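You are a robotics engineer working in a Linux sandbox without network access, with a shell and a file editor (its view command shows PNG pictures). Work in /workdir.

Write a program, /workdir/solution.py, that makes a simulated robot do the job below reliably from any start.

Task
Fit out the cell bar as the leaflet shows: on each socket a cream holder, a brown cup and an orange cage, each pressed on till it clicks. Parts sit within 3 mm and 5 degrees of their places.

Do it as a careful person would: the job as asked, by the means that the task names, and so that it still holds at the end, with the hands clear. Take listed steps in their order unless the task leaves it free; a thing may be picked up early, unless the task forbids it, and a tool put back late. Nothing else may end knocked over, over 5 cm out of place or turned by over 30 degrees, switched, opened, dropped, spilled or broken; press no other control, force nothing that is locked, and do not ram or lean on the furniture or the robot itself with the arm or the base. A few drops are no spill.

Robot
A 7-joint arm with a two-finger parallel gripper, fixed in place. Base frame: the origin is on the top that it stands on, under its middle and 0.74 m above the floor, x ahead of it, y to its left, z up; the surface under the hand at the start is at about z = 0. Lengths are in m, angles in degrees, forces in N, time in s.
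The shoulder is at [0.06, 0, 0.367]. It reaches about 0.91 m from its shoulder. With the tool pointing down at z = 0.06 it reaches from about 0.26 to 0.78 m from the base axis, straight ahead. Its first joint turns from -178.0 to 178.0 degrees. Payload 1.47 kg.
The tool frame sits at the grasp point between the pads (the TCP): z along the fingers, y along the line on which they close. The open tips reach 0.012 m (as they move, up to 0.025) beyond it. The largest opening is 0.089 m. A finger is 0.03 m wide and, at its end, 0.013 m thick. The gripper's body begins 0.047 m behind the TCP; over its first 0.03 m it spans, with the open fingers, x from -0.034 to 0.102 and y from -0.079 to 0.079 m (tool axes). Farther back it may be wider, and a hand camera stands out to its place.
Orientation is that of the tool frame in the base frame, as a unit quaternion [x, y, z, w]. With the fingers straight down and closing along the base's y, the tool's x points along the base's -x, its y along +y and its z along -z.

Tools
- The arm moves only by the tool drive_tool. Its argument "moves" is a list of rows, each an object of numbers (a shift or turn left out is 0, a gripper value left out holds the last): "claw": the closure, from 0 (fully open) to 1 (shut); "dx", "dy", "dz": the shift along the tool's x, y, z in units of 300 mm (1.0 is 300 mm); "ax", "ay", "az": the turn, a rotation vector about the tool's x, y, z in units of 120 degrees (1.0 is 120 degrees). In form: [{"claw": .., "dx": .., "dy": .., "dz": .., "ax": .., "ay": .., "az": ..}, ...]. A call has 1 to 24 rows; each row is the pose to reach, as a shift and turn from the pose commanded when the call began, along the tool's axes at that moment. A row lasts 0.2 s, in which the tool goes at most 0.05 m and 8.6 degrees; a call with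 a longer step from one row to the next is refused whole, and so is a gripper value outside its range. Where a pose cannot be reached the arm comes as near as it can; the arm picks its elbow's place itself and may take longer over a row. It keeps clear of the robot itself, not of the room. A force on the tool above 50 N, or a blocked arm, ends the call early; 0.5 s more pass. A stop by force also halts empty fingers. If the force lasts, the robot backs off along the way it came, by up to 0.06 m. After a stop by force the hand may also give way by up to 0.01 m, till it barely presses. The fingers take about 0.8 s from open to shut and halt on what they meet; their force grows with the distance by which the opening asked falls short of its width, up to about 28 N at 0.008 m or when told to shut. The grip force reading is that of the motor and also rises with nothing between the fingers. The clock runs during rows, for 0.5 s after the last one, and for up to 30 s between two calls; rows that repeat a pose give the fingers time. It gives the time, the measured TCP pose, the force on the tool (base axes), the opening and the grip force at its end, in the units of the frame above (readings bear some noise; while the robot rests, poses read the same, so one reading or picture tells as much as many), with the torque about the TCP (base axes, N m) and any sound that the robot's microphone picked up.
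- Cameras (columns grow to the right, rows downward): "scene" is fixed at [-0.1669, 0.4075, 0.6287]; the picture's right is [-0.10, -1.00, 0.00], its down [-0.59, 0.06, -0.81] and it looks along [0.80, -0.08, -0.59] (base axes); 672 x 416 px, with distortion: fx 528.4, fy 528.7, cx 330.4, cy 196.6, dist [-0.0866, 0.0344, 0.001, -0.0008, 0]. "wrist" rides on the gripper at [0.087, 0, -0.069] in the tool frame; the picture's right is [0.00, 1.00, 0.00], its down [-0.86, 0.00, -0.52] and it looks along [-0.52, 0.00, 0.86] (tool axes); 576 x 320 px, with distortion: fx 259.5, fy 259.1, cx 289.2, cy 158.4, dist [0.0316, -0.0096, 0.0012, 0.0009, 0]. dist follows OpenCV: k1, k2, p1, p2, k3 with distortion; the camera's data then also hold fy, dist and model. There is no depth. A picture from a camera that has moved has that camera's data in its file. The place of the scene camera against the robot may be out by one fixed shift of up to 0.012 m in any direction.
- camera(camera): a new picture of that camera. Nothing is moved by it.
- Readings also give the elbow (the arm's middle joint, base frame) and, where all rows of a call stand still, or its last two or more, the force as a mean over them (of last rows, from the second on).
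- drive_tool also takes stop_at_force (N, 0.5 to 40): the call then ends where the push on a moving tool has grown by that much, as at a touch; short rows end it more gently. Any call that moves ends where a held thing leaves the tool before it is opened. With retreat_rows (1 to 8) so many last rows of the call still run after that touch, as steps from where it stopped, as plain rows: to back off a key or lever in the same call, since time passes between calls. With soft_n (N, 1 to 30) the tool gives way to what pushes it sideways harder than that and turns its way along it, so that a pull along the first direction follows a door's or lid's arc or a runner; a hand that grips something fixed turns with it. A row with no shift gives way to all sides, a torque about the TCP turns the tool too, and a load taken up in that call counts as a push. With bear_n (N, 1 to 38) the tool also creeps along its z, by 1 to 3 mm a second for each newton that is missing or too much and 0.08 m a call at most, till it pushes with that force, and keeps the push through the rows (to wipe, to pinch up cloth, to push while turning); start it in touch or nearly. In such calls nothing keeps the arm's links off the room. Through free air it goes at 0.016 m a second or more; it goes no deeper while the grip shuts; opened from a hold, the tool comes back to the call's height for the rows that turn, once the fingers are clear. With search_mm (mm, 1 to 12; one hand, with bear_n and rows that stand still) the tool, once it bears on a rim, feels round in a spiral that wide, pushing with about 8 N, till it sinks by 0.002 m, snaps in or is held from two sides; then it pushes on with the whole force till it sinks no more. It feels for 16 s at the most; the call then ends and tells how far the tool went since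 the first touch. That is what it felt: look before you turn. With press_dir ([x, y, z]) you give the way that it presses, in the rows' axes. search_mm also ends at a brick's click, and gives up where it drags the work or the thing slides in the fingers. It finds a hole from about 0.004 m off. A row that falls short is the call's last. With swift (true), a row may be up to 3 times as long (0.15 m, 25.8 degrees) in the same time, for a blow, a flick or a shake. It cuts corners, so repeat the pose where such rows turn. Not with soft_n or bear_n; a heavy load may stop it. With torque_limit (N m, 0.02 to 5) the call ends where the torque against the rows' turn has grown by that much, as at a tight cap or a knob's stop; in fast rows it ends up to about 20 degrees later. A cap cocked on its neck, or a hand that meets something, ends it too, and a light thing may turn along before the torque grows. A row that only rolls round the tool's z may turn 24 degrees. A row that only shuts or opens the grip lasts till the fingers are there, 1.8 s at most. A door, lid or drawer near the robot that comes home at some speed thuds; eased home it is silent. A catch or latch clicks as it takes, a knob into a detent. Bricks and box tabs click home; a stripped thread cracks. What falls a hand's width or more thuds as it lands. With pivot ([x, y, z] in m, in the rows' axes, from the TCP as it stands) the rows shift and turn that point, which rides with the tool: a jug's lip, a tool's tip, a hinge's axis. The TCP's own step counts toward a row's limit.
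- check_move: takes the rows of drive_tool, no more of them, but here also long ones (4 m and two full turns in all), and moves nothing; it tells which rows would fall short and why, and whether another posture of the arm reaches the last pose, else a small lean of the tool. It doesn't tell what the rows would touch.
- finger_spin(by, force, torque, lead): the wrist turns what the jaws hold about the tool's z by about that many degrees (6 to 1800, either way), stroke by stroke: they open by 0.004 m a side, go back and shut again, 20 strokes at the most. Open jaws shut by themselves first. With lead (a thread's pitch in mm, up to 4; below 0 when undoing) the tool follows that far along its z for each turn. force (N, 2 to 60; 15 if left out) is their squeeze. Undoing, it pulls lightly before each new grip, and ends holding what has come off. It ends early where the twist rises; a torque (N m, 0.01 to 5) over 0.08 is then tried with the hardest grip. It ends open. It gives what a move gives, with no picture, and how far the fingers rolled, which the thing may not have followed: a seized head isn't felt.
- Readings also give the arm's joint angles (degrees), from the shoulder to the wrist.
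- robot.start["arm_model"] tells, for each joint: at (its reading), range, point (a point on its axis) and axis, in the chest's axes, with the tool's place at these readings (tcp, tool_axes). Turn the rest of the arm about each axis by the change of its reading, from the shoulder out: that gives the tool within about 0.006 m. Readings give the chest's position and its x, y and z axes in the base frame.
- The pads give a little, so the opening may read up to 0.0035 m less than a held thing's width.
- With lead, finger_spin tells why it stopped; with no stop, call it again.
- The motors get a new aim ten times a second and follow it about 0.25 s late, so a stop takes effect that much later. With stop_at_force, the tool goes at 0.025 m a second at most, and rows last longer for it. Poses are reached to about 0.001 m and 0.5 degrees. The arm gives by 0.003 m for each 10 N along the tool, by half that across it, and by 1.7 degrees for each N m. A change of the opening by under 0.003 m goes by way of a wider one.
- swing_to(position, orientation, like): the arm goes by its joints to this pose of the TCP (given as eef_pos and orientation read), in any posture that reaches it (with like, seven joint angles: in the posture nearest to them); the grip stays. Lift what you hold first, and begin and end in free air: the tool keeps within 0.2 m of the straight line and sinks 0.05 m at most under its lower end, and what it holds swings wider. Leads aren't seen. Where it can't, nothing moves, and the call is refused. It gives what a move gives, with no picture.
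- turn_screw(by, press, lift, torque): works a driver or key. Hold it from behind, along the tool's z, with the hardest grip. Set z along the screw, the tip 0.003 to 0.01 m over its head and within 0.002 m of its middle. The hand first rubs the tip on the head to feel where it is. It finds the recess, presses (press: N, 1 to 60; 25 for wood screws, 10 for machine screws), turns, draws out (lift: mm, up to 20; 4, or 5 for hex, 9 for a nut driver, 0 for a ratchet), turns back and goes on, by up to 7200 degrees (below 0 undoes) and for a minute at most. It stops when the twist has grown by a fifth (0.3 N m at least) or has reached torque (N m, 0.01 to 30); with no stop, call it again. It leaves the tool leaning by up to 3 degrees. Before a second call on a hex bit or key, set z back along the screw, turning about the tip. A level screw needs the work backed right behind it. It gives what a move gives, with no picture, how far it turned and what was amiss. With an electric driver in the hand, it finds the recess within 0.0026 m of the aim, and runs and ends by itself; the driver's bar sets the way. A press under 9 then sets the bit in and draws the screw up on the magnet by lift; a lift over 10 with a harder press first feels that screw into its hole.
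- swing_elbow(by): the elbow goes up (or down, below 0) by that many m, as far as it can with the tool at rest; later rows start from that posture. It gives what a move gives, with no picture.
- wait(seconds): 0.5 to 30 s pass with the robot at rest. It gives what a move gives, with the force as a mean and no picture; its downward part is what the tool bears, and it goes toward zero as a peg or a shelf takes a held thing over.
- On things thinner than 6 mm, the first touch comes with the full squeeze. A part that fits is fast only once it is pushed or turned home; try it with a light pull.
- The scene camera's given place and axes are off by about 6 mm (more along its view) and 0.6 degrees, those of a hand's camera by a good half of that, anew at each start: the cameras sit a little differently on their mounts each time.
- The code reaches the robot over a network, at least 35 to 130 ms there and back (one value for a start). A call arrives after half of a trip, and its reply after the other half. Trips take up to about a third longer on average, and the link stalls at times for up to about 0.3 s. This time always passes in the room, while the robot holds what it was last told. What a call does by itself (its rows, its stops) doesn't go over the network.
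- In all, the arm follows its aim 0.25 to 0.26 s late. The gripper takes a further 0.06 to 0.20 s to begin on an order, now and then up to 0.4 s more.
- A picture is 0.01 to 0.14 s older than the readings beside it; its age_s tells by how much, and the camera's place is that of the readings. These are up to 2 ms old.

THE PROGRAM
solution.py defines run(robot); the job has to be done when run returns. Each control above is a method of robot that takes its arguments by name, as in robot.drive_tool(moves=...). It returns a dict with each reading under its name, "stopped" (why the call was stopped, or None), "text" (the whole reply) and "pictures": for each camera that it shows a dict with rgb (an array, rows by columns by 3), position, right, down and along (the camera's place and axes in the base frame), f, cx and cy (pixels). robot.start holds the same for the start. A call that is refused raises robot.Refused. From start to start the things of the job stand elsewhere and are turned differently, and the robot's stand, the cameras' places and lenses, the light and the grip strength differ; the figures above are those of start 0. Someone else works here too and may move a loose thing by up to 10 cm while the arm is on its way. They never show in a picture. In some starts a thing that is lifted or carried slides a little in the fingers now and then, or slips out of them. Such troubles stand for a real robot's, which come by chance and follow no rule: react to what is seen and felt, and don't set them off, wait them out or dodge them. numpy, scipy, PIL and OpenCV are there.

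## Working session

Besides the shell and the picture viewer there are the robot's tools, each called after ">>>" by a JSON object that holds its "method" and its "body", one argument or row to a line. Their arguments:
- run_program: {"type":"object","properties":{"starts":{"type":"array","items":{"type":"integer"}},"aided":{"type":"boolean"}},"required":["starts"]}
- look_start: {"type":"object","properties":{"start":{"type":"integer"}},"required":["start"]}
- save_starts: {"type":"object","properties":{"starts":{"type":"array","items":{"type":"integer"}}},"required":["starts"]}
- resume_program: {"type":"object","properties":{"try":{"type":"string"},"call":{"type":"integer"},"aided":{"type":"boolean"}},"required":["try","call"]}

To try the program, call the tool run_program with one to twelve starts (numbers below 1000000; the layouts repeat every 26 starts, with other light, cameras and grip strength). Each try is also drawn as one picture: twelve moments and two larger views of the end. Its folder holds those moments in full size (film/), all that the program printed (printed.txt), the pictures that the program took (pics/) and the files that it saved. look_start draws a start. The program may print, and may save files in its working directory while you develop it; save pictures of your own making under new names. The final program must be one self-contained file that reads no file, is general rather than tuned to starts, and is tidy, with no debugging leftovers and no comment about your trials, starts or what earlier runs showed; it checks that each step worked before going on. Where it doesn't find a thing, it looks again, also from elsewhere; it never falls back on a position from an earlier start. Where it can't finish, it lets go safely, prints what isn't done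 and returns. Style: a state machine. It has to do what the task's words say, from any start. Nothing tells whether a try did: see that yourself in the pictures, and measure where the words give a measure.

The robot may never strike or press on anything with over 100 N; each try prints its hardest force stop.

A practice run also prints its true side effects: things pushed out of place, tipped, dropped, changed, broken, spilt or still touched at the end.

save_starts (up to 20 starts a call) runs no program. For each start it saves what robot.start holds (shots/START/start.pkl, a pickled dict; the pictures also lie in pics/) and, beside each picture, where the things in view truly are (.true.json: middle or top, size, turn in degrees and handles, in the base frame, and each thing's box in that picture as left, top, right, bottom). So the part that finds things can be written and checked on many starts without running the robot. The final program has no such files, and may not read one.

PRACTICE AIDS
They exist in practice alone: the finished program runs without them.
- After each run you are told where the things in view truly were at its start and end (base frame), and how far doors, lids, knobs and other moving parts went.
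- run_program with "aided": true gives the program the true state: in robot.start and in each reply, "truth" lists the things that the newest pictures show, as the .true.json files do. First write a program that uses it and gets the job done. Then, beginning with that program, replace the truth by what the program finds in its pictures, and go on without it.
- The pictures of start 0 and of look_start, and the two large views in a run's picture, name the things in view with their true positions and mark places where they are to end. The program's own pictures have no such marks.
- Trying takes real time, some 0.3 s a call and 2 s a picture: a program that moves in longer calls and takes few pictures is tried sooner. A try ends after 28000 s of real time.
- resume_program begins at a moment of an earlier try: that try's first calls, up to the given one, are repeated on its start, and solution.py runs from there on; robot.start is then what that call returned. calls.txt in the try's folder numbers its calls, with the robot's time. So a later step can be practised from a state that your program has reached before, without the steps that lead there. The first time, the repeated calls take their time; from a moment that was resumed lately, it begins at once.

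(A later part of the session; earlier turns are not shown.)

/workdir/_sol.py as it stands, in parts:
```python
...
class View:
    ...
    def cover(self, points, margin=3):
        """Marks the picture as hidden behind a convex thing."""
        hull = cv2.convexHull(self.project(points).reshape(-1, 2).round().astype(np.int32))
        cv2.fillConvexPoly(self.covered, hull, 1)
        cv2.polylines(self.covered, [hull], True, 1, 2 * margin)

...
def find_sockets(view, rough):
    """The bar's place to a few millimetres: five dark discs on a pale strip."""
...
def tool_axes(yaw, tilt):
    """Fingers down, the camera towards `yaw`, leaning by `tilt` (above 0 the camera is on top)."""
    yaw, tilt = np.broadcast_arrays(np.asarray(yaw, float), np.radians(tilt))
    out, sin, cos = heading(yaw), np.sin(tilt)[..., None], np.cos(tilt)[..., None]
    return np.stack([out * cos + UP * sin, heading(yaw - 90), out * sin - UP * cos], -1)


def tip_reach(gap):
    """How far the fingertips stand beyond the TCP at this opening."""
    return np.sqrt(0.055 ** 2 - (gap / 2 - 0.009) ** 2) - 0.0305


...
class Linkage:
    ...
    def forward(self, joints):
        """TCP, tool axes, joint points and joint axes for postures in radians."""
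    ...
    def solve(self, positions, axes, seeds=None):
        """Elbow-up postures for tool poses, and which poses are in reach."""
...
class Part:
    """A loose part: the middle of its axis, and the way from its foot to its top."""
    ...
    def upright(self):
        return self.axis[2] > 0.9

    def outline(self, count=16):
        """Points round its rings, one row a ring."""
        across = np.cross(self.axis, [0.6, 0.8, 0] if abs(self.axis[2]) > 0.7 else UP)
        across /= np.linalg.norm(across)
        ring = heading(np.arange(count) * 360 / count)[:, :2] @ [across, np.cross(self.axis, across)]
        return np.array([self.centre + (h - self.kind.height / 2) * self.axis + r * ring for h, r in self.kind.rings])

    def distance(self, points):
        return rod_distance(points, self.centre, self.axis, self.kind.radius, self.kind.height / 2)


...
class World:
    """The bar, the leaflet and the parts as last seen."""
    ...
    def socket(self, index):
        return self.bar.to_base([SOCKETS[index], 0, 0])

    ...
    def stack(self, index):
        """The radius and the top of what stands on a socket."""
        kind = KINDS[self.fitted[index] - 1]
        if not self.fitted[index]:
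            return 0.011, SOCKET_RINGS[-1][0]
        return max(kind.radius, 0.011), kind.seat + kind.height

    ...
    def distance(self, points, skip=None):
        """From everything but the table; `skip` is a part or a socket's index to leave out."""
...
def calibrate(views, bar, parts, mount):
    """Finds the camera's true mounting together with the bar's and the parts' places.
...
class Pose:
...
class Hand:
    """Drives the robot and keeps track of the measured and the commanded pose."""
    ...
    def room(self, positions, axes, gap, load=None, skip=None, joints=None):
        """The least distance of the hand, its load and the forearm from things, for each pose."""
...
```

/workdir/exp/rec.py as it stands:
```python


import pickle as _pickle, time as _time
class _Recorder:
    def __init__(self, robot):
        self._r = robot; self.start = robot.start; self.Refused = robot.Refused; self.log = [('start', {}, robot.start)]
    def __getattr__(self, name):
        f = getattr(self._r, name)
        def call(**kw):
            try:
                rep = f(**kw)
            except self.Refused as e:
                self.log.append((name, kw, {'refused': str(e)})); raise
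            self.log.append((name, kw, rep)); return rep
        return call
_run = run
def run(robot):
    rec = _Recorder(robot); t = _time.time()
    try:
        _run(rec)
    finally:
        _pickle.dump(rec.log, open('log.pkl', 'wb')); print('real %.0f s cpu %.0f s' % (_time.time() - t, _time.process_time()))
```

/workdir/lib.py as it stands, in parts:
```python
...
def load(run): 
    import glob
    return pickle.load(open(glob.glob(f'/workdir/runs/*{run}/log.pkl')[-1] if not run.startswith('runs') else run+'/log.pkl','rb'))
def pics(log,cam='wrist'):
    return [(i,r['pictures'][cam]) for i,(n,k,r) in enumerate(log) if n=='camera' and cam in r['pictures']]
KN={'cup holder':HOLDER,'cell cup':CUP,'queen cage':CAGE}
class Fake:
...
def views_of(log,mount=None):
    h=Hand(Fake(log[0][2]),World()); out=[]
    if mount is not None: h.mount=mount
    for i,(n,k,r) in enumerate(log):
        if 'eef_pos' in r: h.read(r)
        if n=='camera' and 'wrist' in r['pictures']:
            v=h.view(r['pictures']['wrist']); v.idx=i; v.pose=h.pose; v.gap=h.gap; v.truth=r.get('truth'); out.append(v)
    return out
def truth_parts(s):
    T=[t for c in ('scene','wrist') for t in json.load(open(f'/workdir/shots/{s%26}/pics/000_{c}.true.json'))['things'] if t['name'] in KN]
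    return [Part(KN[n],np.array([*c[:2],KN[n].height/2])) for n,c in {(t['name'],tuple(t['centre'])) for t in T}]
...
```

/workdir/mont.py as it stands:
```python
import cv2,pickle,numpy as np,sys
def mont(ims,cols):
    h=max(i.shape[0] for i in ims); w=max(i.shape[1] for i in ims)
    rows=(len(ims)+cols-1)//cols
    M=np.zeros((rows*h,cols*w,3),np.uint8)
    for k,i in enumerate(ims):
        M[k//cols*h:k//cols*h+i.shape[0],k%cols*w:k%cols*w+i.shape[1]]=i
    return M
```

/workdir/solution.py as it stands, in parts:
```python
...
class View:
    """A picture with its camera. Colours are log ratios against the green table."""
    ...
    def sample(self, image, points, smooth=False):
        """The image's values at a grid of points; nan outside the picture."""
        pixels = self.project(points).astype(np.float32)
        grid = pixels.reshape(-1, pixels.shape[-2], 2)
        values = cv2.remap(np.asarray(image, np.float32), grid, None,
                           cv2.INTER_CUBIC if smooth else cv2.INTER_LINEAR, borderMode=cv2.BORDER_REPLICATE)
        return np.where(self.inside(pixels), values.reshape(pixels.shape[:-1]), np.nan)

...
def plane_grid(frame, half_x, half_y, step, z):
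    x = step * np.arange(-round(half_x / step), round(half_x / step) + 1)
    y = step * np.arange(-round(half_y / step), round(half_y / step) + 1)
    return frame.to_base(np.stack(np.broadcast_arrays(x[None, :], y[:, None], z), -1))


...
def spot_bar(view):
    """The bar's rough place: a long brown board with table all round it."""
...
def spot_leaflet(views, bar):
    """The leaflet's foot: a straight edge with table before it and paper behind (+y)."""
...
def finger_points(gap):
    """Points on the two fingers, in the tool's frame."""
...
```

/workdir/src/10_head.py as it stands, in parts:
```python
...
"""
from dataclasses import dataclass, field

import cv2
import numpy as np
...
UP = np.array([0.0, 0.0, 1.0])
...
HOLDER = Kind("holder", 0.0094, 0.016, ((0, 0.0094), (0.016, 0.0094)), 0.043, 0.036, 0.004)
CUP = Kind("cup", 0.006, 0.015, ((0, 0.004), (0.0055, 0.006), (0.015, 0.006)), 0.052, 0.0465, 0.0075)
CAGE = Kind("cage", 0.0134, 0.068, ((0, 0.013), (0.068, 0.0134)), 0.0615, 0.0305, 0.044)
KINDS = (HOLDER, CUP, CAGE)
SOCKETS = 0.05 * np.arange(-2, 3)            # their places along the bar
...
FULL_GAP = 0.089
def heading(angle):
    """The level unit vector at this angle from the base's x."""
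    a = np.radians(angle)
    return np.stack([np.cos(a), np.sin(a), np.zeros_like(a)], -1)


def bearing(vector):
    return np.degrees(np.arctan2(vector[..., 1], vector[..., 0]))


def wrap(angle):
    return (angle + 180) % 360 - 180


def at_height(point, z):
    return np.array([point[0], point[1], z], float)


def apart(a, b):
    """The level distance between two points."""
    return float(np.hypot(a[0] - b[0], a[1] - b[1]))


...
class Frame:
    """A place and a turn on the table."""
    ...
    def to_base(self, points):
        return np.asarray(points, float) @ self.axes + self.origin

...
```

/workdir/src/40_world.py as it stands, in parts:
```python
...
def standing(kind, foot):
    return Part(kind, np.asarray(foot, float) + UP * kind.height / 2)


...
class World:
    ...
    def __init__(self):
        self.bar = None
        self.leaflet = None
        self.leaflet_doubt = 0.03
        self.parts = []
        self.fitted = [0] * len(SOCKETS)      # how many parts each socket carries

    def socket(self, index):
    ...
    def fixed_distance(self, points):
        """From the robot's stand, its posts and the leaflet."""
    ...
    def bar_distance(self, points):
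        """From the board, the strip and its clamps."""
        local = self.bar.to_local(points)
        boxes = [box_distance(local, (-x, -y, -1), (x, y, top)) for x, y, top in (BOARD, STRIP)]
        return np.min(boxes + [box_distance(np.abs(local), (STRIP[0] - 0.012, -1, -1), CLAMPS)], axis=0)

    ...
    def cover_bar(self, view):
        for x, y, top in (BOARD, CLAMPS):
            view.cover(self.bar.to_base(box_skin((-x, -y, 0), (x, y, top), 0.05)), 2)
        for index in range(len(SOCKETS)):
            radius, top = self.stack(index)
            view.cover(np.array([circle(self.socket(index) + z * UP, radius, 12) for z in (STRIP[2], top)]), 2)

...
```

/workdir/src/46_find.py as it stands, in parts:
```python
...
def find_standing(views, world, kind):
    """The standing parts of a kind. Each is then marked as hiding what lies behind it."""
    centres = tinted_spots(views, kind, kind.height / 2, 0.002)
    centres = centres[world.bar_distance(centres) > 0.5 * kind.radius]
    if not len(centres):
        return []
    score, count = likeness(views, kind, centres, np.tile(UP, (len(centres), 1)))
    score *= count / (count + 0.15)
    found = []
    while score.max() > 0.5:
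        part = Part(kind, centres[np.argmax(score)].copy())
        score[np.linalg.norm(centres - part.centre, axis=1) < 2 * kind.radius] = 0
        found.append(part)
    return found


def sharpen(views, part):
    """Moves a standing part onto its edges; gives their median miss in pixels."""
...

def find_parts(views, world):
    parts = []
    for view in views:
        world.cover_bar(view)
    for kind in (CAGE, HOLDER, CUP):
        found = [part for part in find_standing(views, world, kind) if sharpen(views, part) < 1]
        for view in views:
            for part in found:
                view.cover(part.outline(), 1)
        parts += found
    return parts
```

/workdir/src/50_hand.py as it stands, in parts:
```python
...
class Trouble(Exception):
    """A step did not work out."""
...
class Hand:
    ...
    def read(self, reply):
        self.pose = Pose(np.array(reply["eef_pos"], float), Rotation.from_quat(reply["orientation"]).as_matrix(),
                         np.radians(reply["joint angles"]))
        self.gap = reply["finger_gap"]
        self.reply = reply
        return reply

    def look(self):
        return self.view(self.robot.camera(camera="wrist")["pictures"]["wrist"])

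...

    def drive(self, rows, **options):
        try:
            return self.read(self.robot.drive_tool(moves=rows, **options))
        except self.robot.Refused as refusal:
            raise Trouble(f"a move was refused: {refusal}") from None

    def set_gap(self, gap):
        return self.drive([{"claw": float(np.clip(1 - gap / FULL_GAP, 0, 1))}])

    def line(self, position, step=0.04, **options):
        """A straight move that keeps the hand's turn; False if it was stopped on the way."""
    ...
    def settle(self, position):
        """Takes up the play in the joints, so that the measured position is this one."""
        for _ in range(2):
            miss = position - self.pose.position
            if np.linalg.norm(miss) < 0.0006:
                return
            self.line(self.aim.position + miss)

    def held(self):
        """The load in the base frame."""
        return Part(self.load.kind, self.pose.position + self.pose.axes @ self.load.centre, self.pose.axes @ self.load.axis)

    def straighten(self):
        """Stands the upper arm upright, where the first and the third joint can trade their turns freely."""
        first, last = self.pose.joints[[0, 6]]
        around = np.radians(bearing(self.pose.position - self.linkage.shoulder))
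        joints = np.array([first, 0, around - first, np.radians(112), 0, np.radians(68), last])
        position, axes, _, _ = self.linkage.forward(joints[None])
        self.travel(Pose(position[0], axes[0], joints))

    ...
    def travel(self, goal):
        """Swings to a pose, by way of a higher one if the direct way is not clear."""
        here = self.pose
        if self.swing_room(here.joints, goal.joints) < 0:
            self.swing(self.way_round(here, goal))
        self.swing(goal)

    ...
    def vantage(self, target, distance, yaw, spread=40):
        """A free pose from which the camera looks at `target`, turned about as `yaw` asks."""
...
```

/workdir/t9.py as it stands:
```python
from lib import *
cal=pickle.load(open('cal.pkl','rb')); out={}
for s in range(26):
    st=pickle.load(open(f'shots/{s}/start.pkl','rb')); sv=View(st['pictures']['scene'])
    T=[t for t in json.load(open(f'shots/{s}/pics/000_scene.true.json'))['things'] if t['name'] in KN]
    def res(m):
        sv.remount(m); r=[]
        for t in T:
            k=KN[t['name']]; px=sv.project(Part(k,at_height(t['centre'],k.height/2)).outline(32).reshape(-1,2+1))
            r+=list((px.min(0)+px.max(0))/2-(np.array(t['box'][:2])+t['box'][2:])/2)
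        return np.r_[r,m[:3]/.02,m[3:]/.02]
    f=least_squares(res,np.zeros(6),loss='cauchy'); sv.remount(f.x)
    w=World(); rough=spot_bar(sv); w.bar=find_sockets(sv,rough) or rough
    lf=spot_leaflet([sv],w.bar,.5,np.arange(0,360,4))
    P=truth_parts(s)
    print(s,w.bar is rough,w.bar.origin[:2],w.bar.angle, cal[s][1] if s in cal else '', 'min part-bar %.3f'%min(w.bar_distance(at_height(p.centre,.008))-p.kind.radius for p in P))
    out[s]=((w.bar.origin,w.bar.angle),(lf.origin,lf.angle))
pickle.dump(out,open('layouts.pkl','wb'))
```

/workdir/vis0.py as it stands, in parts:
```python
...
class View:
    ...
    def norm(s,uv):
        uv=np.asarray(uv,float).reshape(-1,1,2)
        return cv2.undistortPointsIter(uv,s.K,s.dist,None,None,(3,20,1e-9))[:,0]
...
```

```bash
cd /workdir && sed -i "s/if t\['name'\] in KN\]$/if t['name'] in KN and 'box' in t]/" t9.py && python t9.py | tail -1; cat > t7.py <<'E'
from lib import *
st=pickle.load(open(f'shots/16/start.pkl','rb')); w=World(); h=Hand(Fake(st),w); print(st['arm_model']['range'])
for z in (.03,.06,.11,.16,.2):
    r=np.arange(.2,.34,.02); P=np.c_[r,0*r,0*r+z]; A=tool_axes(0*r,0); J,ok=h.linkage.solve(P,A)
    print(z,ok*1,np.degrees(J[:,3]).round(),h.room(P,A,.03,joints=J).round(3), np.linalg.norm(h.linkage.forward(J)[2][:,5]-h.linkage.shoulder,axis=1).round(3))
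print(h.linkage.forward(np.radians([[0,0,0,120,0,60,0]]))[2], h.linkage.forward(np.radians([[0,0,0,120,0,60,0]]))[0])
E
python t7.py
```

```text
25 False [0.44  0.025] 0.0  min part-bar 0.008
[[-175.0, 175.0], [-116.0, 118.0], [-175.0, 175.0], [-3.0, 181.0], [-175.0, 175.0], [-95.0, 178.0], [-175.0, 175.0]]
0.03 [0 0 0 1 1 1 1 1] [178. 178. 178. 177. 174. 171. 167. 164.] [0.013 0.015 0.016 0.022 0.042 0.05  0.06  0.064] [0.149 0.149 0.149 0.153 0.17  0.187 0.205 0.223]
0.06 [0 0 0 0 1 1 1 1] [178. 178. 178. 178. 177. 173. 169. 166.] [-0.022 -0.005  0.006  0.011  0.018  0.023  0.031  0.044] [0.149 0.149 0.149 0.149 0.156 0.175 0.194 0.213]
0.11 [0 0 0 0 0 1 1 1] [178. 178. 178. 178. 178. 175. 171. 167.] [-0.017 -0.017 -0.011 -0.001 -0.009 -0.006  0.014  0.033] [0.149 0.149 0.149 0.149 0.149 0.164 0.184 0.204]
0.16 [0 0 0 0 1 1 1 1] [178. 178. 178. 178. 178. 174. 170. 167.] [-0.017  0.002 -0.01  -0.024 -0.01   0.012  0.018  0.019] [0.149 0.149 0.149 0.149 0.149 0.169 0.188 0.208]
0.2 [0 0 0 0 1 1 1 1] [178. 178. 178. 178. 175. 172. 168. 165.] [-0.014  0.    -0.004 -0.013 -0.009  0.002  0.024  0.04 ] [0.149 0.149 0.149 0.149 0.165 0.182 0.201 0.219]
[[[ 0.0599  0.      0.3671]
  [ 0.0599  0.      0.3671]
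  [ 0.0599  0.      0.6601]
  [ 0.1124 -0.      0.6602]
  [ 0.4478  0.      0.556 ]
  [ 0.4478  0.      0.556 ]
  [ 0.5238  0.      0.459 ]]] [[0.5238 0.     0.3092]]
```

```bash
cd /workdir && cat > src/60_plan.py <<'E'


# ---------------------------------------------------------------- choosing grips

YAWS = np.arange(0, 360, 10.0)
PLAY = 0.0065             # between an open finger and the part
LEAST_ROOM = 0.0025
# The hand's tilt, where the part's axis crosses the fingertips' edge, and a cost for gripping so.
STYLES = ((0, 0, 0), (0, 0.005, 0.8), (0, -0.005, 0.8), (10, -0.004, 2), (-10, 0.004, 2), (0, 0.009, 2.5), (0, -0.009, 2.5),
          (10, -0.009, 3), (-10, 0.009, 3), (20, -0.009, 4), (-20, 0.009, 4), (30, -0.009, 6), (-30, 0.009, 6),
          (40, -0.009, 8), (-40, 0.009, 8), (50, -0.009, 10))


@dataclass
class Grip:
    """A way to take a part: the poses at it and before it, and how the part then lies in the hand."""
    part: Part
    pose: Pose
    hover: Pose
    load: Part
    cost: float


def open_gap(kind):
    return 2 * (kind.radius + PLAY)


def upright_load(kind, tilt, crossing, clear):
    """How a standing part lies in a tilted hand whose fingertips end `clear` over its foot."""
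    axis = UP @ tool_axes(0, tilt)
    height = clear + 0.0155 * abs(axis[0]) + crossing * axis[0]
    if height > kind.height - 0.005:
        return None
    return Part(kind, np.array([crossing, 0, tip_reach(2 * kind.radius)]) + axis * (kind.height / 2 - height), axis)


def lean_of(load):
    """The hand's tilt at which its load stands upright."""
    return np.degrees(np.arctan2(load.axis[0], -load.axis[2]))


def strain(joints):
    """A cost for postures near the joints' ends or with the elbow turned out."""
    angles = np.abs(np.degrees(joints))
    return angles[:, 2] / 30 + angles[:, 4] / 150 + np.maximum(angles[:, [3, 6]] - [168, 130], 0) @ [1 / 5, 1 / 30]


def scarce(room):
    """A cost that grows as the room left for the hand runs out."""
    return np.maximum(0.010 - room, 0) ** 2 * 1e5


class Planner:
    def __init__(self, hand, world):
        self.hand, self.world = hand, world

    def carry_height(self):
        """A height for a carried part's foot that clears all parts."""
        return max([self.world.stack(k)[1] for k in range(len(SOCKETS))] + [CAGE.height]) + 0.016

    def lane(self, ends, starts, axes, gap, skip):
        """Straight runs of the open hand: the postures at their starts and ends, their room and their cost."""
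        linkage = self.hand.linkage
        end_joints, reached = linkage.solve(ends, axes)
        start_joints, also = linkage.solve(starts, axes, end_joints)
        room = np.where(reached & also & (np.abs(start_joints - end_joints).max(axis=1) < 0.7), np.inf, -1.0)
        for share in (0, 0.12, 0.25, 0.45, 0.7, 1):
            live = room > LEAST_ROOM
            if live.any():
                joints = (end_joints + share * (start_joints - end_joints))[live]
                places = (ends + share * (starts - ends))[live]
                room[live] = np.minimum(room[live], self.hand.room(places, axes[live], gap, None, skip, joints))
        turn = np.degrees(np.abs(start_joints[:, 6] - self.hand.pose.joints[6]))
        cost = scarce(room) + np.maximum(strain(start_joints), strain(end_joints)) + turn / 200
        return start_joints, end_joints, np.where(room > LEAST_ROOM, cost, np.inf)

    def sight(self, part, eyes):
        """How far the lines of sight to a part's top pass from other things."""
        top = at_height(part.centre, part.outline()[..., 2].max())
        shares = np.linspace(0.06, 1, 24)[:, None]
        return self.world.distance(top + shares * (eyes[:, None] - top), part).min(axis=1)

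    def grip(self, part, load, axes, extra):
        """The best free one of these turns of the hand for taking a part so, or None."""
        ends = part.centre - axes @ load.centre
        starts = ends - axes[:, :, 2] * np.minimum(self.carry_height() / -axes[:, 2:, 2], 0.12)
        start_joints, end_joints, cost = self.lane(ends, starts, axes, open_gap(part.kind), part)
        cost += extra + 4 * (self.sight(part, starts + axes @ self.hand.eye) < 0.006)
        k = np.argmin(cost)
        if np.isfinite(cost[k]):
            return Grip(part, Pose(ends[k], axes[k], end_joints[k]), Pose(starts[k], axes[k], start_joints[k]), load, cost[k])
        return None

    def landings(self, load, foot, index=None):
        """The free poses from which the load can go straight down onto `foot`, the best first."""
        axes = tool_axes(YAWS, lean_of(load))
        ends = foot + UP * load.kind.height / 2 - axes @ load.centre
        starts = ends + UP * (self.carry_height() - foot[2])
        joints, _, cost = self.lane(ends, starts, axes, open_gap(load.kind), index)
        return [(Pose(starts[k], axes[k], joints[k]), cost[k]) for k in np.argsort(cost) if np.isfinite(cost[k])]

    def fitting_grip(self, parts, index):
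        """The best grip on any of these standing parts with which the hand can also reach the socket."""
        kind, best = parts[0].kind, None
        for tilt, crossing, extra in STYLES:
            if best and best.cost < extra + 1:
                break
            load = upright_load(kind, tilt, crossing, kind.grip)
            landings = self.landings(load, self.world.socket(index) + UP * kind.seat, index) if load else []
            for part in parts if landings else ():
                grip = self.grip(part, load, tool_axes(YAWS, tilt), extra + landings[0][1])
                if grip and (not best or grip.cost < best.cost):
                    best = grip
        return best

    def shifting_grip(self, part):
        """The best grip for just moving a standing part elsewhere."""
        clear = part.kind.grip if part.kind is CAGE else 0.0035
        grips = [self.grip(part, load, tool_axes(YAWS, tilt), extra) for tilt, crossing, extra in STYLES
                 if (load := upright_load(part.kind, tilt, crossing, clear))]
        return min(filter(None, grips), key=lambda grip: grip.cost, default=None)
E
cat > t8.py <<'E'
from lib import *
L=pickle.load(open('layouts.pkl','rb'))
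for s in map(int,sys.argv[1:] or range(26)):
    st=pickle.load(open(f'shots/{s}/start.pkl','rb'))
    w=World(); h=Hand(Fake(st),w); w.bar=Frame(*L[s][0]); w.parts=truth_parts(s)
    w.leaflet=Frame(*L[s][1]); w.leaflet_doubt=.008
    pl=Planner(h,w); out=[]; t0=time.time(); n=len(w.parts)
    order=np.argsort([apart(w.socket(k),h.linkage.shoulder) for k in range(5)])
    for lv,kind in enumerate(KINDS):
        for k in order:
            ps=[p for p in w.parts if p.kind is kind]
            if not ps: break
            g=pl.fitting_grip(ps,int(k))
            if g is None:
                for p in ps:
                    g=pl.shifting_grip(p); out.append('%s SHIFT%s %s'%(kind.name,p.centre[:2],g and 't%.0f c%.1f'%(lean_of(g.load),g.cost))); w.parts.remove(p)
                break
            tilt=lean_of(g.load)
            if abs(tilt)>11 or g.cost>5: out.append('%s t%.0f c%.1f %s'%(kind.name,tilt,g.cost,g.part.centre[:2]))
            w.parts.remove(g.part); w.fitted[k]+=1; h.pose=g.hover
    print(s,n,'%.0fs'%(time.time()-t0),'rho %.2f-%.2f'%tuple(apart(w.socket(k),h.linkage.shoulder) for k in order[[0,-1]]),' | '.join(out),flush=True)
E
export OMP_NUM_THREADS=1; (python t8.py 0 1 2 3 4 5 6 7 8 9 10 11 12 > v/o1 &  python t8.py 13 14 15 16 17 18 19 20 21 22 23 24 25 > v/o2; wait); cat v/o1 v/o2
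```

```text
0 15 11s rho 0.43-0.60 
1 14 13s rho 0.43-0.60 holder t20 c4.2 [0.727 0.408] | cage t20 c4.3 [0.776 0.253]
2 14 18s rho 0.18-0.38 holder t-20 c5.8 [ 0.544 -0.11 ] | cup t-20 c4.6 [ 0.542 -0.171] | cup t-20 c4.4 [0.193 0.11 ] | cage t-20 c5.7 [0.566 0.072]
3 15 12s rho 0.38-0.56 holder t-20 c4.6 [ 0.095 -0.194]
4 15 9s rho 0.43-0.60 
5 15 24s rho 0.24-0.43 holder t-30 c8.8 [0.253 0.145] | cage t-30 c7.1 [0.174 0.016] | cage t-30 c7.0 [ 0.167 -0.045]
6 15 9s rho 0.36-0.53 
7 15 16s rho 0.24-0.43 cup SHIFT[0.16  0.036] t-30 c8.4
8 15 11s rho 0.36-0.51 
9 15 11s rho 0.29-0.49 cage t-20 c5.1 [0.215 0.063]
10 15 12s rho 0.29-0.48 
11 15 14s rho 0.29-0.49 holder t-40 c9.7 [ 0.527 -0.02 ]
12 15 12s rho 0.28-0.48 cage t-20 c5.4 [0.202 0.095]
13 15 16s rho 0.28-0.48 cup SHIFT[ 0.202 -0.001] t-30 c6.6 | cage t-20 c5.1 [0.208 0.115]
14 15 11s rho 0.30-0.49 cage t-20 c5.0 [0.223 0.003]
15 15 17s rho 0.23-0.43 cage t-20 c4.1 [ 0.207 -0.113] | cage t-30 c8.8 [ 0.169 -0.01 ]
16 15 20s rho 0.19-0.39 holder t-20 c5.4 [ 0.42  -0.222] | cup t-20 c5.1 [ 0.533 -0.136] | cup SHIFT[ 0.097 -0.15 ] t-30 c6.4 | cup SHIFT[0.208 0.015] None | cage t-20 c4.6 [ 0.593 -0.052]
17 15 19s rho 0.23-0.43 cup t-20 c5.0 [ 0.209 -0.109]
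18 15 15s rho 0.28-0.48 cup t-20 c4.6 [0.201 0.102] | cage t-20 c5.1 [ 0.211 -0.04 ]
19 15 11s rho 0.47-0.64 cage t20 c4.1 [0.344 0.731]
20 15 11s rho 0.28-0.48 
21 15 15s rho 0.43-0.60 holder t20 c4.9 [0.764 0.27 ] | cup SHIFT[0.801 0.37 ] t40 c8.7
22 15 11s rho 0.29-0.49 
23 15 16s rho 0.23-0.43 
24 15 13s rho 0.29-0.49 cup t-20 c8.7 [ 0.202 -0.035] | cage t-20 c4.6 [0.199 0.134]
25 15 14s rho 0.28-0.48 cup t-20 c5.0 [ 0.274 -0.106]
```

```bash
cd /workdir && python - <<'E'
p='/workdir/src/46_find.py'; s=open(p).read()
a=s.index('def find_parts')
s=s[:a]+'''def vanished(views, part):
    """Whether a picture shows bare table where the part should be."""
    core = 0.5 * (part.outline(6).reshape(1, -1, 3) + part.centre)
    return any(np.mean(view.sample(view.table, core) > 0.5) > 0.6 for view in views)


def update_parts(views, world):
    """Brings the list of loose parts up to date; gives those that these pictures show."""
    for view in views:
        world.cover_bar(view)
    old, seen = [part for part in world.parts if not vanished(views, part)], []
    for kind in (CAGE, HOLDER, CUP):
        found = [part for part in find_standing(views, world, kind) if sharpen(views, part) < 1]
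        old = [p for p in old if all(apart(p.centre, q.centre) > p.kind.radius + q.kind.radius for q in found)]
        seen += found
        for view in views:
            for part in found + [p for p in old if p.kind is kind]:
                view.cover(part.outline(), 1)
    world.parts = seen + old
    return seen


def find_clearings(views, world):
    """Places with bare table all round them."""
    grid = plane_grid(world.bar, 0.35, 0.3, 0.01, 0.0)
    table = np.max([np.nan_to_num(view.sample(view.table, grid)) for view in views], axis=0) > 0.5
    return grid[cv2.erode(table.astype(np.uint8), np.ones((9, 9), np.uint8), borderValue=0) > 0]
'''
s=s.replace("centres = centres[world.bar_distance(centres) > 0.5 * kind.radius]","centres = centres[(world.bar_distance(centres) > 0.5 * kind.radius) & (world.fixed_distance(centres) > 0)]")
s=s.replace("    if not len(centres):\n        return []\n    score, count","    if not len(centres):\n        return []\n    score, count")
open(p,'w').write(s)
p='/workdir/src/40_world.py'; s=open(p).read()
s=s.replace('''        self.parts = []
''','''        self.parts = []
        self.clearings = np.zeros((0, 3))     # places where a part can be put down
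''')
open(p,'w').write(s)
p='/workdir/src/60_plan.py'; s=open(p).read()
s+='''
    def clearing(self, load, near):
        """A roomy place in easy reach to put the load down, or None."""
        spots = self.world.clearings
        room = self.world.distance(spots + 0.008 * UP)
        reach = np.hypot(*(spots - self.hand.linkage.shoulder)[:, :2].T)
        cost = np.linalg.norm(spots - at_height(near, 0), axis=1) + 3 * np.maximum(np.abs(reach - 0.45) - 0.12, 0)
        cost += 6 * np.maximum(0.06 - room, 0)
        order = [k for k in np.argsort(cost) if room[k] > 0.03]
        return next((spots[k] for k in order[:120:6] if self.landings(load, spots[k])), None)
'''
open(p,'w').write(s)
E
cat > src/70_job.py <<'E'


# ---------------------------------------------------------------- the job

class State(Enum):
    FIND_BAR = auto()
    SURVEY = auto()
    CHOOSE = auto()
    SEARCH = auto()
    APPROACH = auto()
    TAKE = auto()
    CARRY = auto()
    PRESS = auto()
    PUT_DOWN = auto()
    LET_GO = auto()
    INSPECT = auto()
    RECOVER = auto()
    GIVE_UP = auto()
    PARK = auto()
    DONE = auto()


class Job:
    """The state machine: each state is a method that gives the next state."""

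    def __init__(self, robot):
        self.world = World()
        self.hand = Hand(robot, self.world)
        self.planner = Planner(self.hand, self.world)
        self.robot = robot
        self.level = 0            # which kind of part is being fitted
        self.grip = None          # the grip under way
        self.index = None         # the socket that its part is for; None if it is only moved
        self.foot = None          # where the held part's foot is to go
        self.setbacks = 0

    def run(self):
        state = State.FIND_BAR
        while state is not State.DONE:
            try:
                print("%.0f" % self.hand.reply["t"], state.name, end=" ")
                state = getattr(self, state.name.lower())()
            except Trouble as trouble:
                print(f"{state.name}: {trouble}")
                self.setbacks += 1
                state = State.DONE if state is State.PARK else State.GIVE_UP if self.setbacks > 5 else State.RECOVER

    def looks(self, wishes):
        """Pictures from the vantages (target, distance, yaw) that the arm can get to."""
        pictures = []
        for wish in wishes:
            pose = self.hand.vantage(*wish)
            if pose:
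                self.hand.travel(pose)
                pictures.append(self.hand.picture())
        return pictures

    def along_bar(self):
        """The bearing of the bar's end that points away from the robot."""
        bar = self.world.bar
        return bar.angle + 180 * (abs(wrap(bar.angle - bearing(bar.origin - self.hand.linkage.shoulder))) > 90)

    def find_bar(self):
        hand, world = self.hand, self.world
        scene = View(self.robot.start["pictures"]["scene"])
        world.bar = spot_bar(scene)
        world.leaflet = spot_leaflet([scene], world.bar, 0.5, np.arange(0, 360, 4))
        hand.line(at_height(hand.pose.position, max(hand.pose.position[2], 0.34)))
        if abs(np.degrees(hand.pose.joints[2])) > 20:
            hand.straighten()
        return State.SURVEY

    def survey(self):
        hand, world = self.hand, self.world
        ahead, way = self.along_bar(), -np.sign(hand.pose.joints[6])
        high = self.looks([(world.bar.origin, 0.42, ahead + way * turn) for turn in (160, 90, 0, -90)])
        views = [hand.view(picture) for picture in high]
        bars = [bar for view in views if (bar := find_sockets(view, world.bar))]
        if len(bars) < 2:
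            raise Trouble("the sockets are not to be seen")
        world.bar = Frame(np.median([bar.origin for bar in bars], axis=0), np.median([bar.angle for bar in bars]))
        hand.mount, world.bar, _ = calibrate(views, world.bar, [], hand.mount)
        leaflet = spot_leaflet(views, world.bar, 0.5, np.arange(0, 360, 4))
        if leaflet:
            world.leaflet, world.leaflet_doubt = leaflet, 0.008
        low = self.looks([(world.bar.origin + heading(ahead) * shift, 0.24, ahead + way * turn)
                          for shift, turn in ((-0.1, -90), (0.1, -90), (0.1, 90), (-0.1, 90))])
        views = [hand.view(picture) for picture in high + low]
        hand.mount, world.bar, miss = calibrate(views, world.bar, [], hand.mount)
        world.clearings = find_clearings(views, world)
        update_parts(views, world)
        print("mount", hand.mount.round(4), "miss %.2f" % miss, world.bar, [sum(p.kind is k for p in world.parts) for k in KINDS])
        return State.CHOOSE

    def choose(self):
        world, kind = self.world, KINDS[self.level]
        bare = [k for k, count in enumerate(world.fitted) if count == self.level]
        if not bare:
            return State.INSPECT
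        parts = [part for part in world.parts if part.kind is kind]
        if not parts:
            return State.SEARCH
        self.index = min(bare, key=lambda k: apart(world.socket(k), self.hand.linkage.shoulder))
        self.grip = self.planner.fitting_grip(parts, self.index)
        if not self.grip:
            self.index = None
            neighbours = sorted((p for p in world.parts if p.kind is not kind), key=lambda p: apart(p.centre, parts[0].centre))
            self.grip = next(filter(None, map(self.planner.shifting_grip, parts + neighbours[:2])), None)
        if not self.grip:
            raise Trouble(f"no way to take a {kind.name}")
        print("\n  ", self.grip.part.kind.name, self.grip.part.centre[:2].round(3), "->", self.index, "tilt %.0f cost %.1f" % (lean_of(self.grip.load), self.grip.cost), end=" ")
        return State.APPROACH

    def search(self):
        world, kind = self.world, KINDS[self.level]
        for x, y in ((0, 0.12), (0, -0.12), (-0.2, -0.12), (-0.2, 0.12), (0.2, 0.12), (0.2, -0.12)):
            target = world.bar.to_base([x, y, 0])
            around = bearing(target - self.hand.linkage.shoulder)
            update_parts([self.hand.view(p) for p in self.looks([(target, 0.35, around, 160)])], world)
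            if any(part.kind is kind for part in world.parts):
                return State.CHOOSE
        raise Trouble(f"no {kind.name} is to be seen")

    def approach(self):
        hand, grip = self.hand, self.grip
        if abs(hand.gap - open_gap(grip.part.kind)) > 0.002:
            hand.set_gap(open_gap(grip.part.kind))
        hand.travel(grip.hover)
        seen = update_parts([hand.look()], self.world)
        part = next((p for p in seen if p.kind is grip.part.kind and apart(p.centre, grip.part.centre) < 0.008), None)
        if part is None:
            print("NOT THERE")
            self.world.parts = [p for p in self.world.parts if p is not grip.part]
            return State.CHOOSE
        print("(%.1f)" % (1000 * apart(part.centre, grip.part.centre)), end=" ")
        self.grip = self.planner.grip(part, grip.load, grip.pose.axes[None], 0)
        return State.TAKE if self.grip else State.CHOOSE

    def take(self):
        hand, grip, kind = self.hand, self.grip, self.grip.part.kind
        above = grip.pose.position - 0.004 * grip.pose.axes[:, 2] + (hand.aim.position - hand.pose.position)
        if not hand.line(above, stop_at_force=6):
            raise Trouble("the hand met something on its way down")
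        hand.settle(grip.pose.position)
        self.world.parts.remove(grip.part)
        hand.set_gap(0)
        if abs(hand.gap - 2 * kind.radius) > 0.003:
            raise Trouble(f"the fingers closed to {hand.gap:.4f} m, not on a {kind.name}")
        centre = (grip.part.centre - hand.pose.position) @ hand.pose.axes
        print("gap %.1f" % (hand.gap * 1000), "load", (1000 * (centre - grip.load.centre)).round(1), end=" ")
        hand.load = Part(kind, centre * [1, 0, 1], grip.load.axis)
        if not hand.line(grip.hover.position, 0.02):
            raise Trouble(f"the lift was stopped: {hand.reply['stopped']}")
        return State.CARRY

    def carry(self):
        hand, world, load = self.hand, self.world, self.hand.load
        if self.index is None:
            self.foot = self.planner.clearing(load, hand.pose.position)
        else:
            self.foot = world.socket(self.index) + UP * load.kind.seat
        landings = [] if self.foot is None else self.planner.landings(load, self.foot, self.index)
        if not landings:
            raise Trouble(f"nowhere to put the {load.kind.name}")
        hand.travel(landings[0][0])
        hand.look()
        if hand.gap < 2 * load.kind.radius - 0.004:
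            raise Trouble(f"the {load.kind.name} has slipped out of the fingers")
        return State.PUT_DOWN if self.index is None else State.PRESS

    def lower(self, foot):
        """Brings the held part's foot down to this place."""
        hand = self.hand
        goal = foot + UP * hand.load.kind.height / 2 - hand.pose.axes @ hand.load.centre
        if not hand.line(goal + 0.003 * UP + (hand.aim.position - hand.pose.position), stop_at_force=5):
            raise Trouble(f"the {hand.load.kind.name} met something on its way down")
        hand.settle(foot + UP * hand.load.kind.height / 2 - hand.pose.axes @ hand.load.centre)

    def press(self):
        hand, kind = self.hand, self.hand.load.kind
        self.lower(at_height(self.foot, kind.meets + 0.003))
        reply = hand.drive([{}] * 24, bear_n=10, search_mm=4, press_dir=(-UP @ hand.pose.axes).tolist())
        hand.aim = hand.pose
        miss = hand.held().centre - UP * kind.height / 2 - self.foot
        print("miss", (1000 * miss).round(1), reply.get("heard"), reply.get("the tool went since the first touch"), reply["stopped"][:30], end=" ")
        if "snap" not in reply["text"]:
            raise Trouble("no click: " + reply["text"])
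        self.world.fitted[self.index] += 1
        return State.LET_GO

    def put_down(self):
        hand = self.hand
        self.lower(self.foot + 0.003 * UP)
        hand.line(hand.aim.position - 0.007 * UP, 0.001, stop_at_force=2)
        self.world.parts.append(standing(hand.load.kind, self.foot))
        return State.LET_GO

    def let_go(self):
        hand = self.hand
        hand.set_gap(open_gap(hand.load.kind))
        hand.load = None
        back = hand.aim.axes[:, 2] * (self.planner.carry_height() - self.foot[2]) / hand.aim.axes[2, 2]
        hand.line(hand.aim.position + back, 0.02)
        return State.CHOOSE

    def inspect(self):
        ahead = self.along_bar()
        way = -np.sign(self.hand.pose.joints[6])
        self.hand.set_gap(FULL_GAP)
        pictures = self.looks([(self.world.bar.origin + 0.05 * UP, 0.26, ahead + way * turn) for turn in (90, -90)])
        update_parts([self.hand.view(picture) for picture in pictures], self.world)
        self.level += 1
        return State.CHOOSE if self.level < len(KINDS) else State.PARK

    def recover(self):
        hand = self.hand
        hand.look()
        self.robot.camera(camera="scene")
        if hand.load and hand.gap > hand.load.kind.radius:
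            return State.GIVE_UP
        hand.load = None
        hand.line(at_height(hand.aim.position, max(hand.aim.position[2], 0.14)), 0.02)
        hand.set_gap(FULL_GAP)
        hand.look()
        return State.CHOOSE

    def give_up(self):
        print("not done:", self.world.fitted)
        return State.DONE

    def park(self):
        return State.DONE


def run(robot):
    Job(robot).run()
E
python - <<'E'
p='/workdir/src/10_head.py'; s=open(p).read()
s=s.replace("from dataclasses import dataclass, field\n","from dataclasses import dataclass, field\nfrom enum import Enum, auto\n"); open(p,'w').write(s)
p='/workdir/src/50_hand.py'; s=open(p).read()
a=s.index('    def look(self):'); b=s.index('    def drive(')
s=s[:a]+'''    def picture(self):
        """A wrist picture, with the fingers' places in it."""
        picture = self.robot.camera(camera="wrist")["pictures"]["wrist"]
        return dict(picture, fingers=self.fingers())

    def fingers(self):
        points = finger_points(self.gap)
        return [self.pose.position + points[side] @ self.pose.axes.T for side in (points[:, 1] > 0, points[:, 1] <= 0)]

    def view(self, picture):
        view = View(picture, self.mount)
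        for finger in picture["fingers"]:
            view.cover(finger, 2 if self.mount.any() else 12)
        return view

    def look(self):
        return self.view(self.picture())

'''+s[b:]
open(p,'w').write(s)
p='/workdir/lib.py'; s=open(p).read()
s=s.replace("v=h.view(r['pictures']['wrist'])","v=h.view(dict(r['pictures']['wrist'],fingers=h.fingers()))"); open(p,'w').write(s)
E
python -c "
from lib import *
l=load('006_start0')
print([k for k in l[0].keys()] if isinstance(l[0],dict) else l[0][2].keys())
l=load('008_start3'); print(l[2][2].keys(), l[2][2]['text'])
"; cat src/*.py exp/rec.py > solution.py; python -c "import solution"
```

```text
['p', 'q', 'gap', 'j', 'cam', 'pic', 'truth']
dict_keys(['stopped', 'text', 't', 'eef_pos', 'orientation', 'force', 'wrist_torque', 'finger_gap', 'grasp_force', 'joint angles', 'elbow', 'chest position', 'chest axes', 'truth', 'pictures']) t: 10.6
eef_pos: [0.2406, -0.4271, 0.3168]
orientation: [0.613, 0.771, 0.106, -0.136]
force: [-0.5, -0.5, 0.4]
wrist_torque: [0.01, -0.03, 0.01]
finger_gap: 0.0888
grasp_force: 0.0
joint angles: [-70.0, 15.6, 1.7, 97.1, 2.3, 87.0, -171.8]
elbow: [0.1081, -0.1228, 0.635]
chest position: [0.0001, 0.0001, 0.3669]
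chest axes: [[1.0, 0.0, 0.0], [0.0, 1.0, 0.0], [0.0, 0.0, 1.0]]
```

>>> {"method": "run_program", "body": {
  "starts": [5]
}}

```text
start 5: the program ran to its end; ended at 448 s after 259 calls; force stops 0; side effects: none; picture: runs/009_start5/film.png
truly, at the start (base frame, m): cup holder middle [0.253, 0.145, 0.008], turned 28.0 degrees; cell cup middle [0.566, 0.137, 0.008], turned 17.0 degrees; queen cage middle [0.167, -0.045, 0.034], turned 30.0 degrees; cup holder middle [0.447, -0.06, 0.008], turned -159.0 degrees; cell cup middle [0.527, 0.199, 0.008], turned -176.0 degrees; queen cage middle [0.374, 0.001, 0.034], turned 87.0 degrees; cup holder middle [0.441, 0.157, 0.008], turned -178.0 degrees; cell cup middle [0.617, -0.003, 0.008], turned 119.0 degrees; queen cage middle [0.307, -0.026, 0.034], turned -47.0 degrees; cup holder middle [0.48, -0.002, 0.008], turned -146.0 degrees; cell cup middle [0.551, 0.003, 0.008], turned 103.0 degrees; queen cage middle [0.174, 0.016, 0.034], turned 78.0 degrees; cup holder middle [0.449, 0.208, 0.008], turned 68.0 degrees; cell cup middle [0.38, 0.142, 0.008], turned -152.0 degrees; queen cage middle [0.307, 0.143, 0.034], turned -80.0 degrees; cell bar leaflet middle [0.392, -0.248, 0.133], turned 170.0 degrees
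truly, at the end (base frame, m): queen cage middle [0.49, 0.075, 0.065], turned 40.0 degrees; queen cage middle [0.29, 0.075, 0.065], turned 116.0 degrees; queen cage middle [0.39, 0.075, 0.065], turned -26.0 degrees; queen cage middle [0.44, 0.075, 0.065], turned 87.0 degrees; queen cage middle [0.34, 0.075, 0.065], turned -89.0 degrees; cell bar leaflet middle [0.392, -0.248, 0.133], turned 170.0 degrees
8 CARRY 170 PRESS miss [ 0.5  0.8 -0.4] snap [0.0, 0.0001, -0.0044] stopped in row 13: it sank and 178 LET_GO 181 CHOOSE 181 INSPECT 191 CHOOSE 
   cup [ 0.616 -0.003] -> 0 tilt -10 cost 2.8 191 APPROACH (1.0) 196 TAKE gap 11.6 load [ 0.2 -0.   0.1] 204 CARRY 207 PRESS miss [1.1 0.9 0.1] snap [0.0006, 0.0, -0.0008] stopped in row 9: it sank and  213 LET_GO 216 CHOOSE 
   cup [0.526 0.198] -> 1 tilt 0 cost 0.0 216 APPROACH (0.8) 218 TAKE gap 12.2 load [ 0.  -0.3  0.4] 226 CARRY 228 PRESS miss [ 0.5  0.4 -0.2] snap [-0.0002, 0.0002, -0.0008] stopped in row 8: it sank and  233 LET_GO 235 CHOOSE 
   cup [0.55  0.002] -> 2 tilt 0 cost 0.1 235 APPROACH (1.6) 238 TAKE gap 11.8 load [-0.   0.4  0.2] 246 CARRY 247 PRESS miss [ 0.7  0.3 -0.2] snap [0.0, 0.0006, -0.0007] stopped in row 8: it sank and  253 LET_GO 256 CHOOSE 
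   cup [0.565 0.136] -> 3 tilt 0 cost 0.2 256 APPROACH (0.4) 258 TAKE gap 12.0 load [ 0.2 -0.5 -0.1] 266 CARRY 267 PRESS miss [ 0.6  0.2 -0.3] snap [0.0008, 0.0, -0.0018] stopped in row 8: it sank and  272 LET_GO 275 CHOOSE 
   cup [0.379 0.141] -> 4 tilt 0 cost 0.0 275 APPROACH (0.8) 276 TAKE gap 12.2 load [-0.3  0.   0.2] 284 CARRY 286 PRESS miss [ 0.3 -0.4  0.2] snap [-0.0001, -0.0006, -0.0007] stopped in row 8: it sank and  292 LET_GO 294 CHOOSE 294 INSPECT 303 CHOOSE 
   cage [0.373 0.001] -> 0 tilt -10 cost 3.2 303 APPROACH (0.2) 309 TAKE gap 25.9 load [ 0.5 -0.1 -0. ] 318 CARRY 319 PRESS miss [ 0.5  0.5 -0. ] snap [0.0, 0.0007, -0.0007] stopped in row 17: it sank and 326 LET_GO 329 CHOOSE 
   cage [0.307 0.142] -> 1 tilt 0 cost 0.2 329 APPROACH (0.7) 331 TAKE gap 26.3 load [-0.2 -0.4 -0.3] 342 CARRY 343 PRESS miss [-0.3  0.3  0.1] snap [-0.0001, -0.0003, -0.0008] stopped in row 16: it sank and 351 LET_GO 354 CHOOSE 
   cage [ 0.305 -0.027] -> 2 tilt 0 cost 1.7 354 APPROACH (1.4) 357 TAKE gap 26.1 load [ 0.1 -0.2 -0.5] 367 CARRY 369 PRESS miss [-0.3  0.2  0.1] snap [-0.0002, 0.0002, -0.0008] stopped in row 15: it sank and 378 LET_GO 381 CHOOSE 
   cage [0.173 0.016] -> 3 tilt -30 cost 6.9 381 APPROACH (0.8) 386 TAKE gap 26.1 load [-0.   0.5 -0.2] 397 CARRY 399 PRESS miss [-0.8  0.4  0.2] snap [-0.0003, -0.0003, -0.0008] stopped in row 17: it sank and 406 LET_GO 409 CHOOSE 
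   cage [ 0.165 -0.046] -> 4 tilt -30 cost 8.0 409 APPROACH (1.2) 413 TAKE gap 26.7 load [-0.2  0.4  0.2] 423 CARRY 426 PRESS miss [-0.4  0.8  0. ] snap [0.0003, 0.0003, -0.0009] stopped in row 15: it sank and 434 LET_GO 437 CHOOSE 437 INSPECT 447 PARK real 376 s cpu 50 s
```

View /workdir/runs/009_start5/film.png

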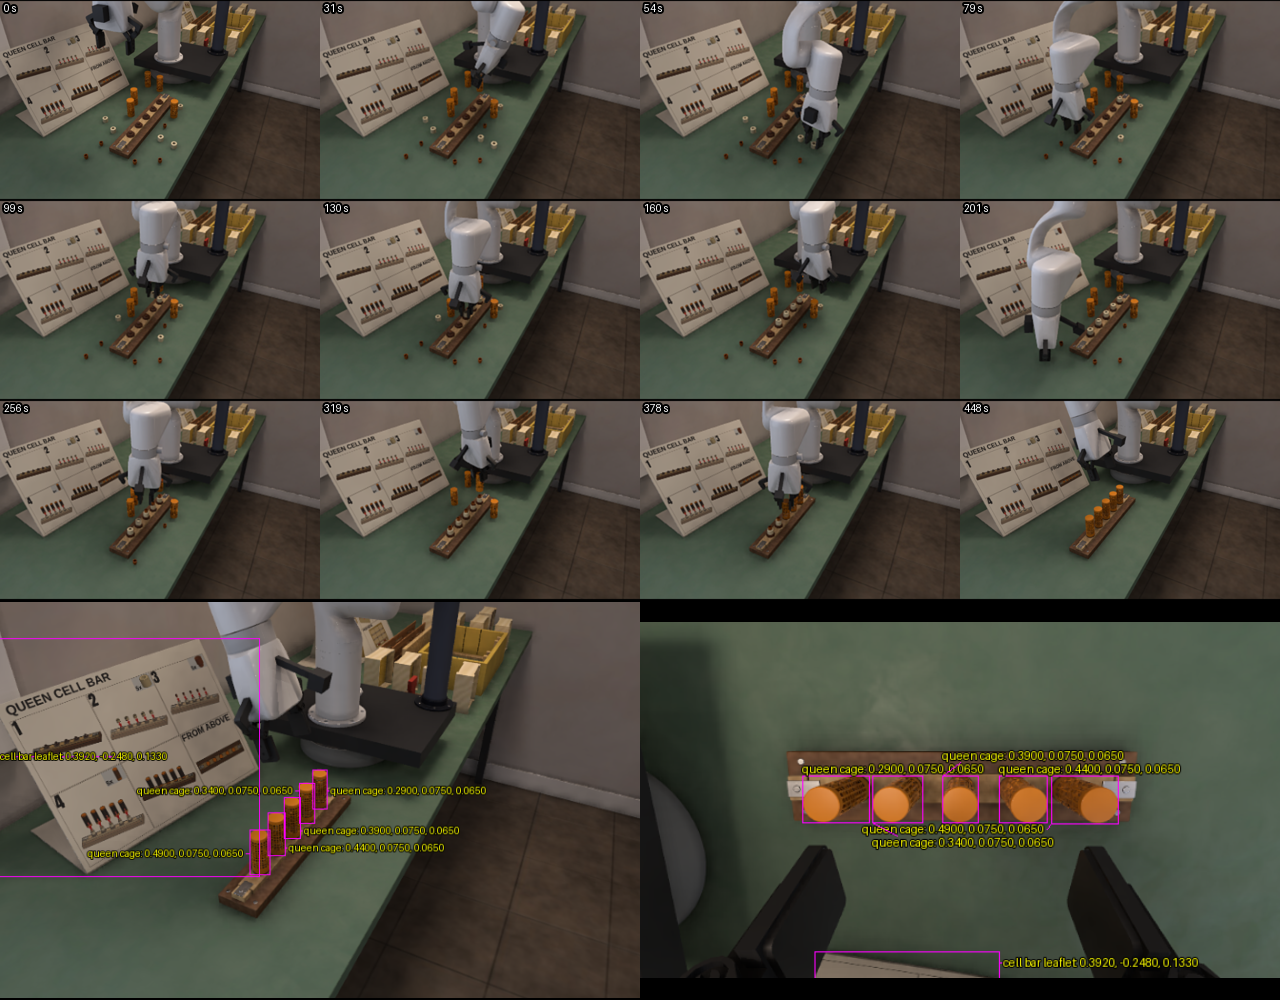

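```bash
cd /workdir && head -c 2500 runs/009_start5/printed.txt; cat > t7.py <<'E'
from lib import *
log=load(sys.argv[1]); P=pics(log)
a,b=int(sys.argv[2]),int(sys.argv[3])
ims=[]
for i,p in P[a:b]:
    im=np.asarray(p['rgb']).copy(); cv2.putText(im,str(i),(5,20),0,.6,(255,255,0),1); ims.append(im)
cv2.imwrite('v/a.png',mont(ims,int(sys.argv[4]) if len(sys.argv)>4 else 3)[...,::-1])
E
cp t7.py show.py; python show.py 009_start5 16 34
```

```text
0 FIND_BAR 10 SURVEY mount [0.003  0.0028 0.0035 0.004  0.006  0.0009] miss 0.15 Frame(origin=array([0.38938361, 0.07435769, 0.        ]), angle=np.float64(-0.09295086943649739)) [5, 5, 5]
40 CHOOSE 
   holder [0.448 0.207] -> 0 tilt -10 cost 3.3 40 APPROACH (0.7) 50 TAKE gap 18.5 load [ 0.3  0.4 -0.5] 59 CARRY 62 PRESS miss [ 0.8  0.4 -0.1] snap [0.0001, 0.0001, -0.0048] stopped in row 14: it sank and 69 LET_GO 71 CHOOSE 
   holder [ 0.479 -0.003] -> 1 tilt 0 cost 0.0 71 APPROACH (0.5) 74 TAKE TAKE: the fingers closed to 0.0000 m, not on a holder
81 RECOVER 85 CHOOSE 
   holder [ 0.447 -0.06 ] -> 1 tilt 0 cost 0.0 85 APPROACH (0.5) 89 TAKE gap 18.7 load [-0.4 -0.1 -0.4] 97 CARRY 99 PRESS miss [0.1 0.2 0.1] snap [-0.0001, 0.0001, -0.0048] stopped in row 19: it sank and 107 LET_GO 110 CHOOSE 
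   holder [0.44  0.155] -> 2 tilt 0 cost 0.0 110 APPROACH (2.0) 112 TAKE gap 18.6 load [-0.3  0.3 -0.2] 121 CARRY 122 PRESS miss [ 0.4  0.4 -0.1] snap [-0.0001, 0.0001, -0.0045] stopped in row 18: it sank and 130 LET_GO 133 CHOOSE 
   holder [ 0.418 -0.025] -> 3 tilt 0 cost 0.7 133 APPROACH (0.4) 134 TAKE gap 19.0 load [0.5 0.2 0.2] 143 CARRY 145 PRESS miss [-0.1  0.4  1. ] snap [0.0, 0.0001, -0.0036] stopped in row 12: it sank and 152 LET_GO 154 CHOOSE 
   holder [0.252 0.144] -> 4 tilt -10 cost 8.0 154 APPROACH (0.2) 160 TAKE gap 18.9 load [ 0.   0.2 -0.2] 168 CARRY 170 PRESS miss [ 0.5  0.8 -0.4] snap [0.0, 0.0001, -0.0044] stopped in row 13: it sank and 178 LET_GO 181 CHOOSE 181 INSPECT 191 CHOOSE 
   cup [ 0.616 -0.003] -> 0 tilt -10 cost 2.8 191 APPROACH (1.0) 196 TAKE gap 11.6 load [ 0.2 -0.   0.1] 204 CARRY 207 PRESS miss [1.1 0.9 0.1] snap [0.0006, 0.0, -0.0008] stopped in row 9: it sank and  213 LET_GO 216 CHOOSE 
   cup [0.526 0.198] -> 1 tilt 0 cost 0.0 216 APPROACH (0.8) 218 TAKE gap 12.2 load [ 0.  -0.3  0.4] 226 CARRY 228 PRESS miss [ 0.5  0.4 -0.2] snap [-0.0002, 0.0002, -0.0008] stopped in row 8: it sank and  233 LET_GO 235 CHOOSE 
   cup [0.55  0.002] -> 2 tilt 0 cost 0.1 235 APPROACH (1.6) 238 TAKE gap 11.8 load [-0.   0.4  0.2] 246 CARRY 247 PRESS miss [ 0.7  0.3 -0.2] snap [0.0, 0.0006, -0.0007] stopped in row 8: it sank and  253 LET_GO 256 CHOOSE 
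   cup [0.565 0.136] -> 3 tilt 0 cost 0.2 256 APPROACH (0.4) 258 TAKE gap 12.0 load [ 0.2 -0.5 -0.1] 266 CARRY 267 PRESS miss [ 0.6  0.2 -0.3] snap [0.0008, 0.0, -0.0018] stopped in row 8: it sank and  272 LET_GO 275 CHOOSE 
   cup [0.379 0.141] -> 4 tilt 0 cost 0.0 275 APPROACH (0.8) 276 TAKE gap 12.2 l
```

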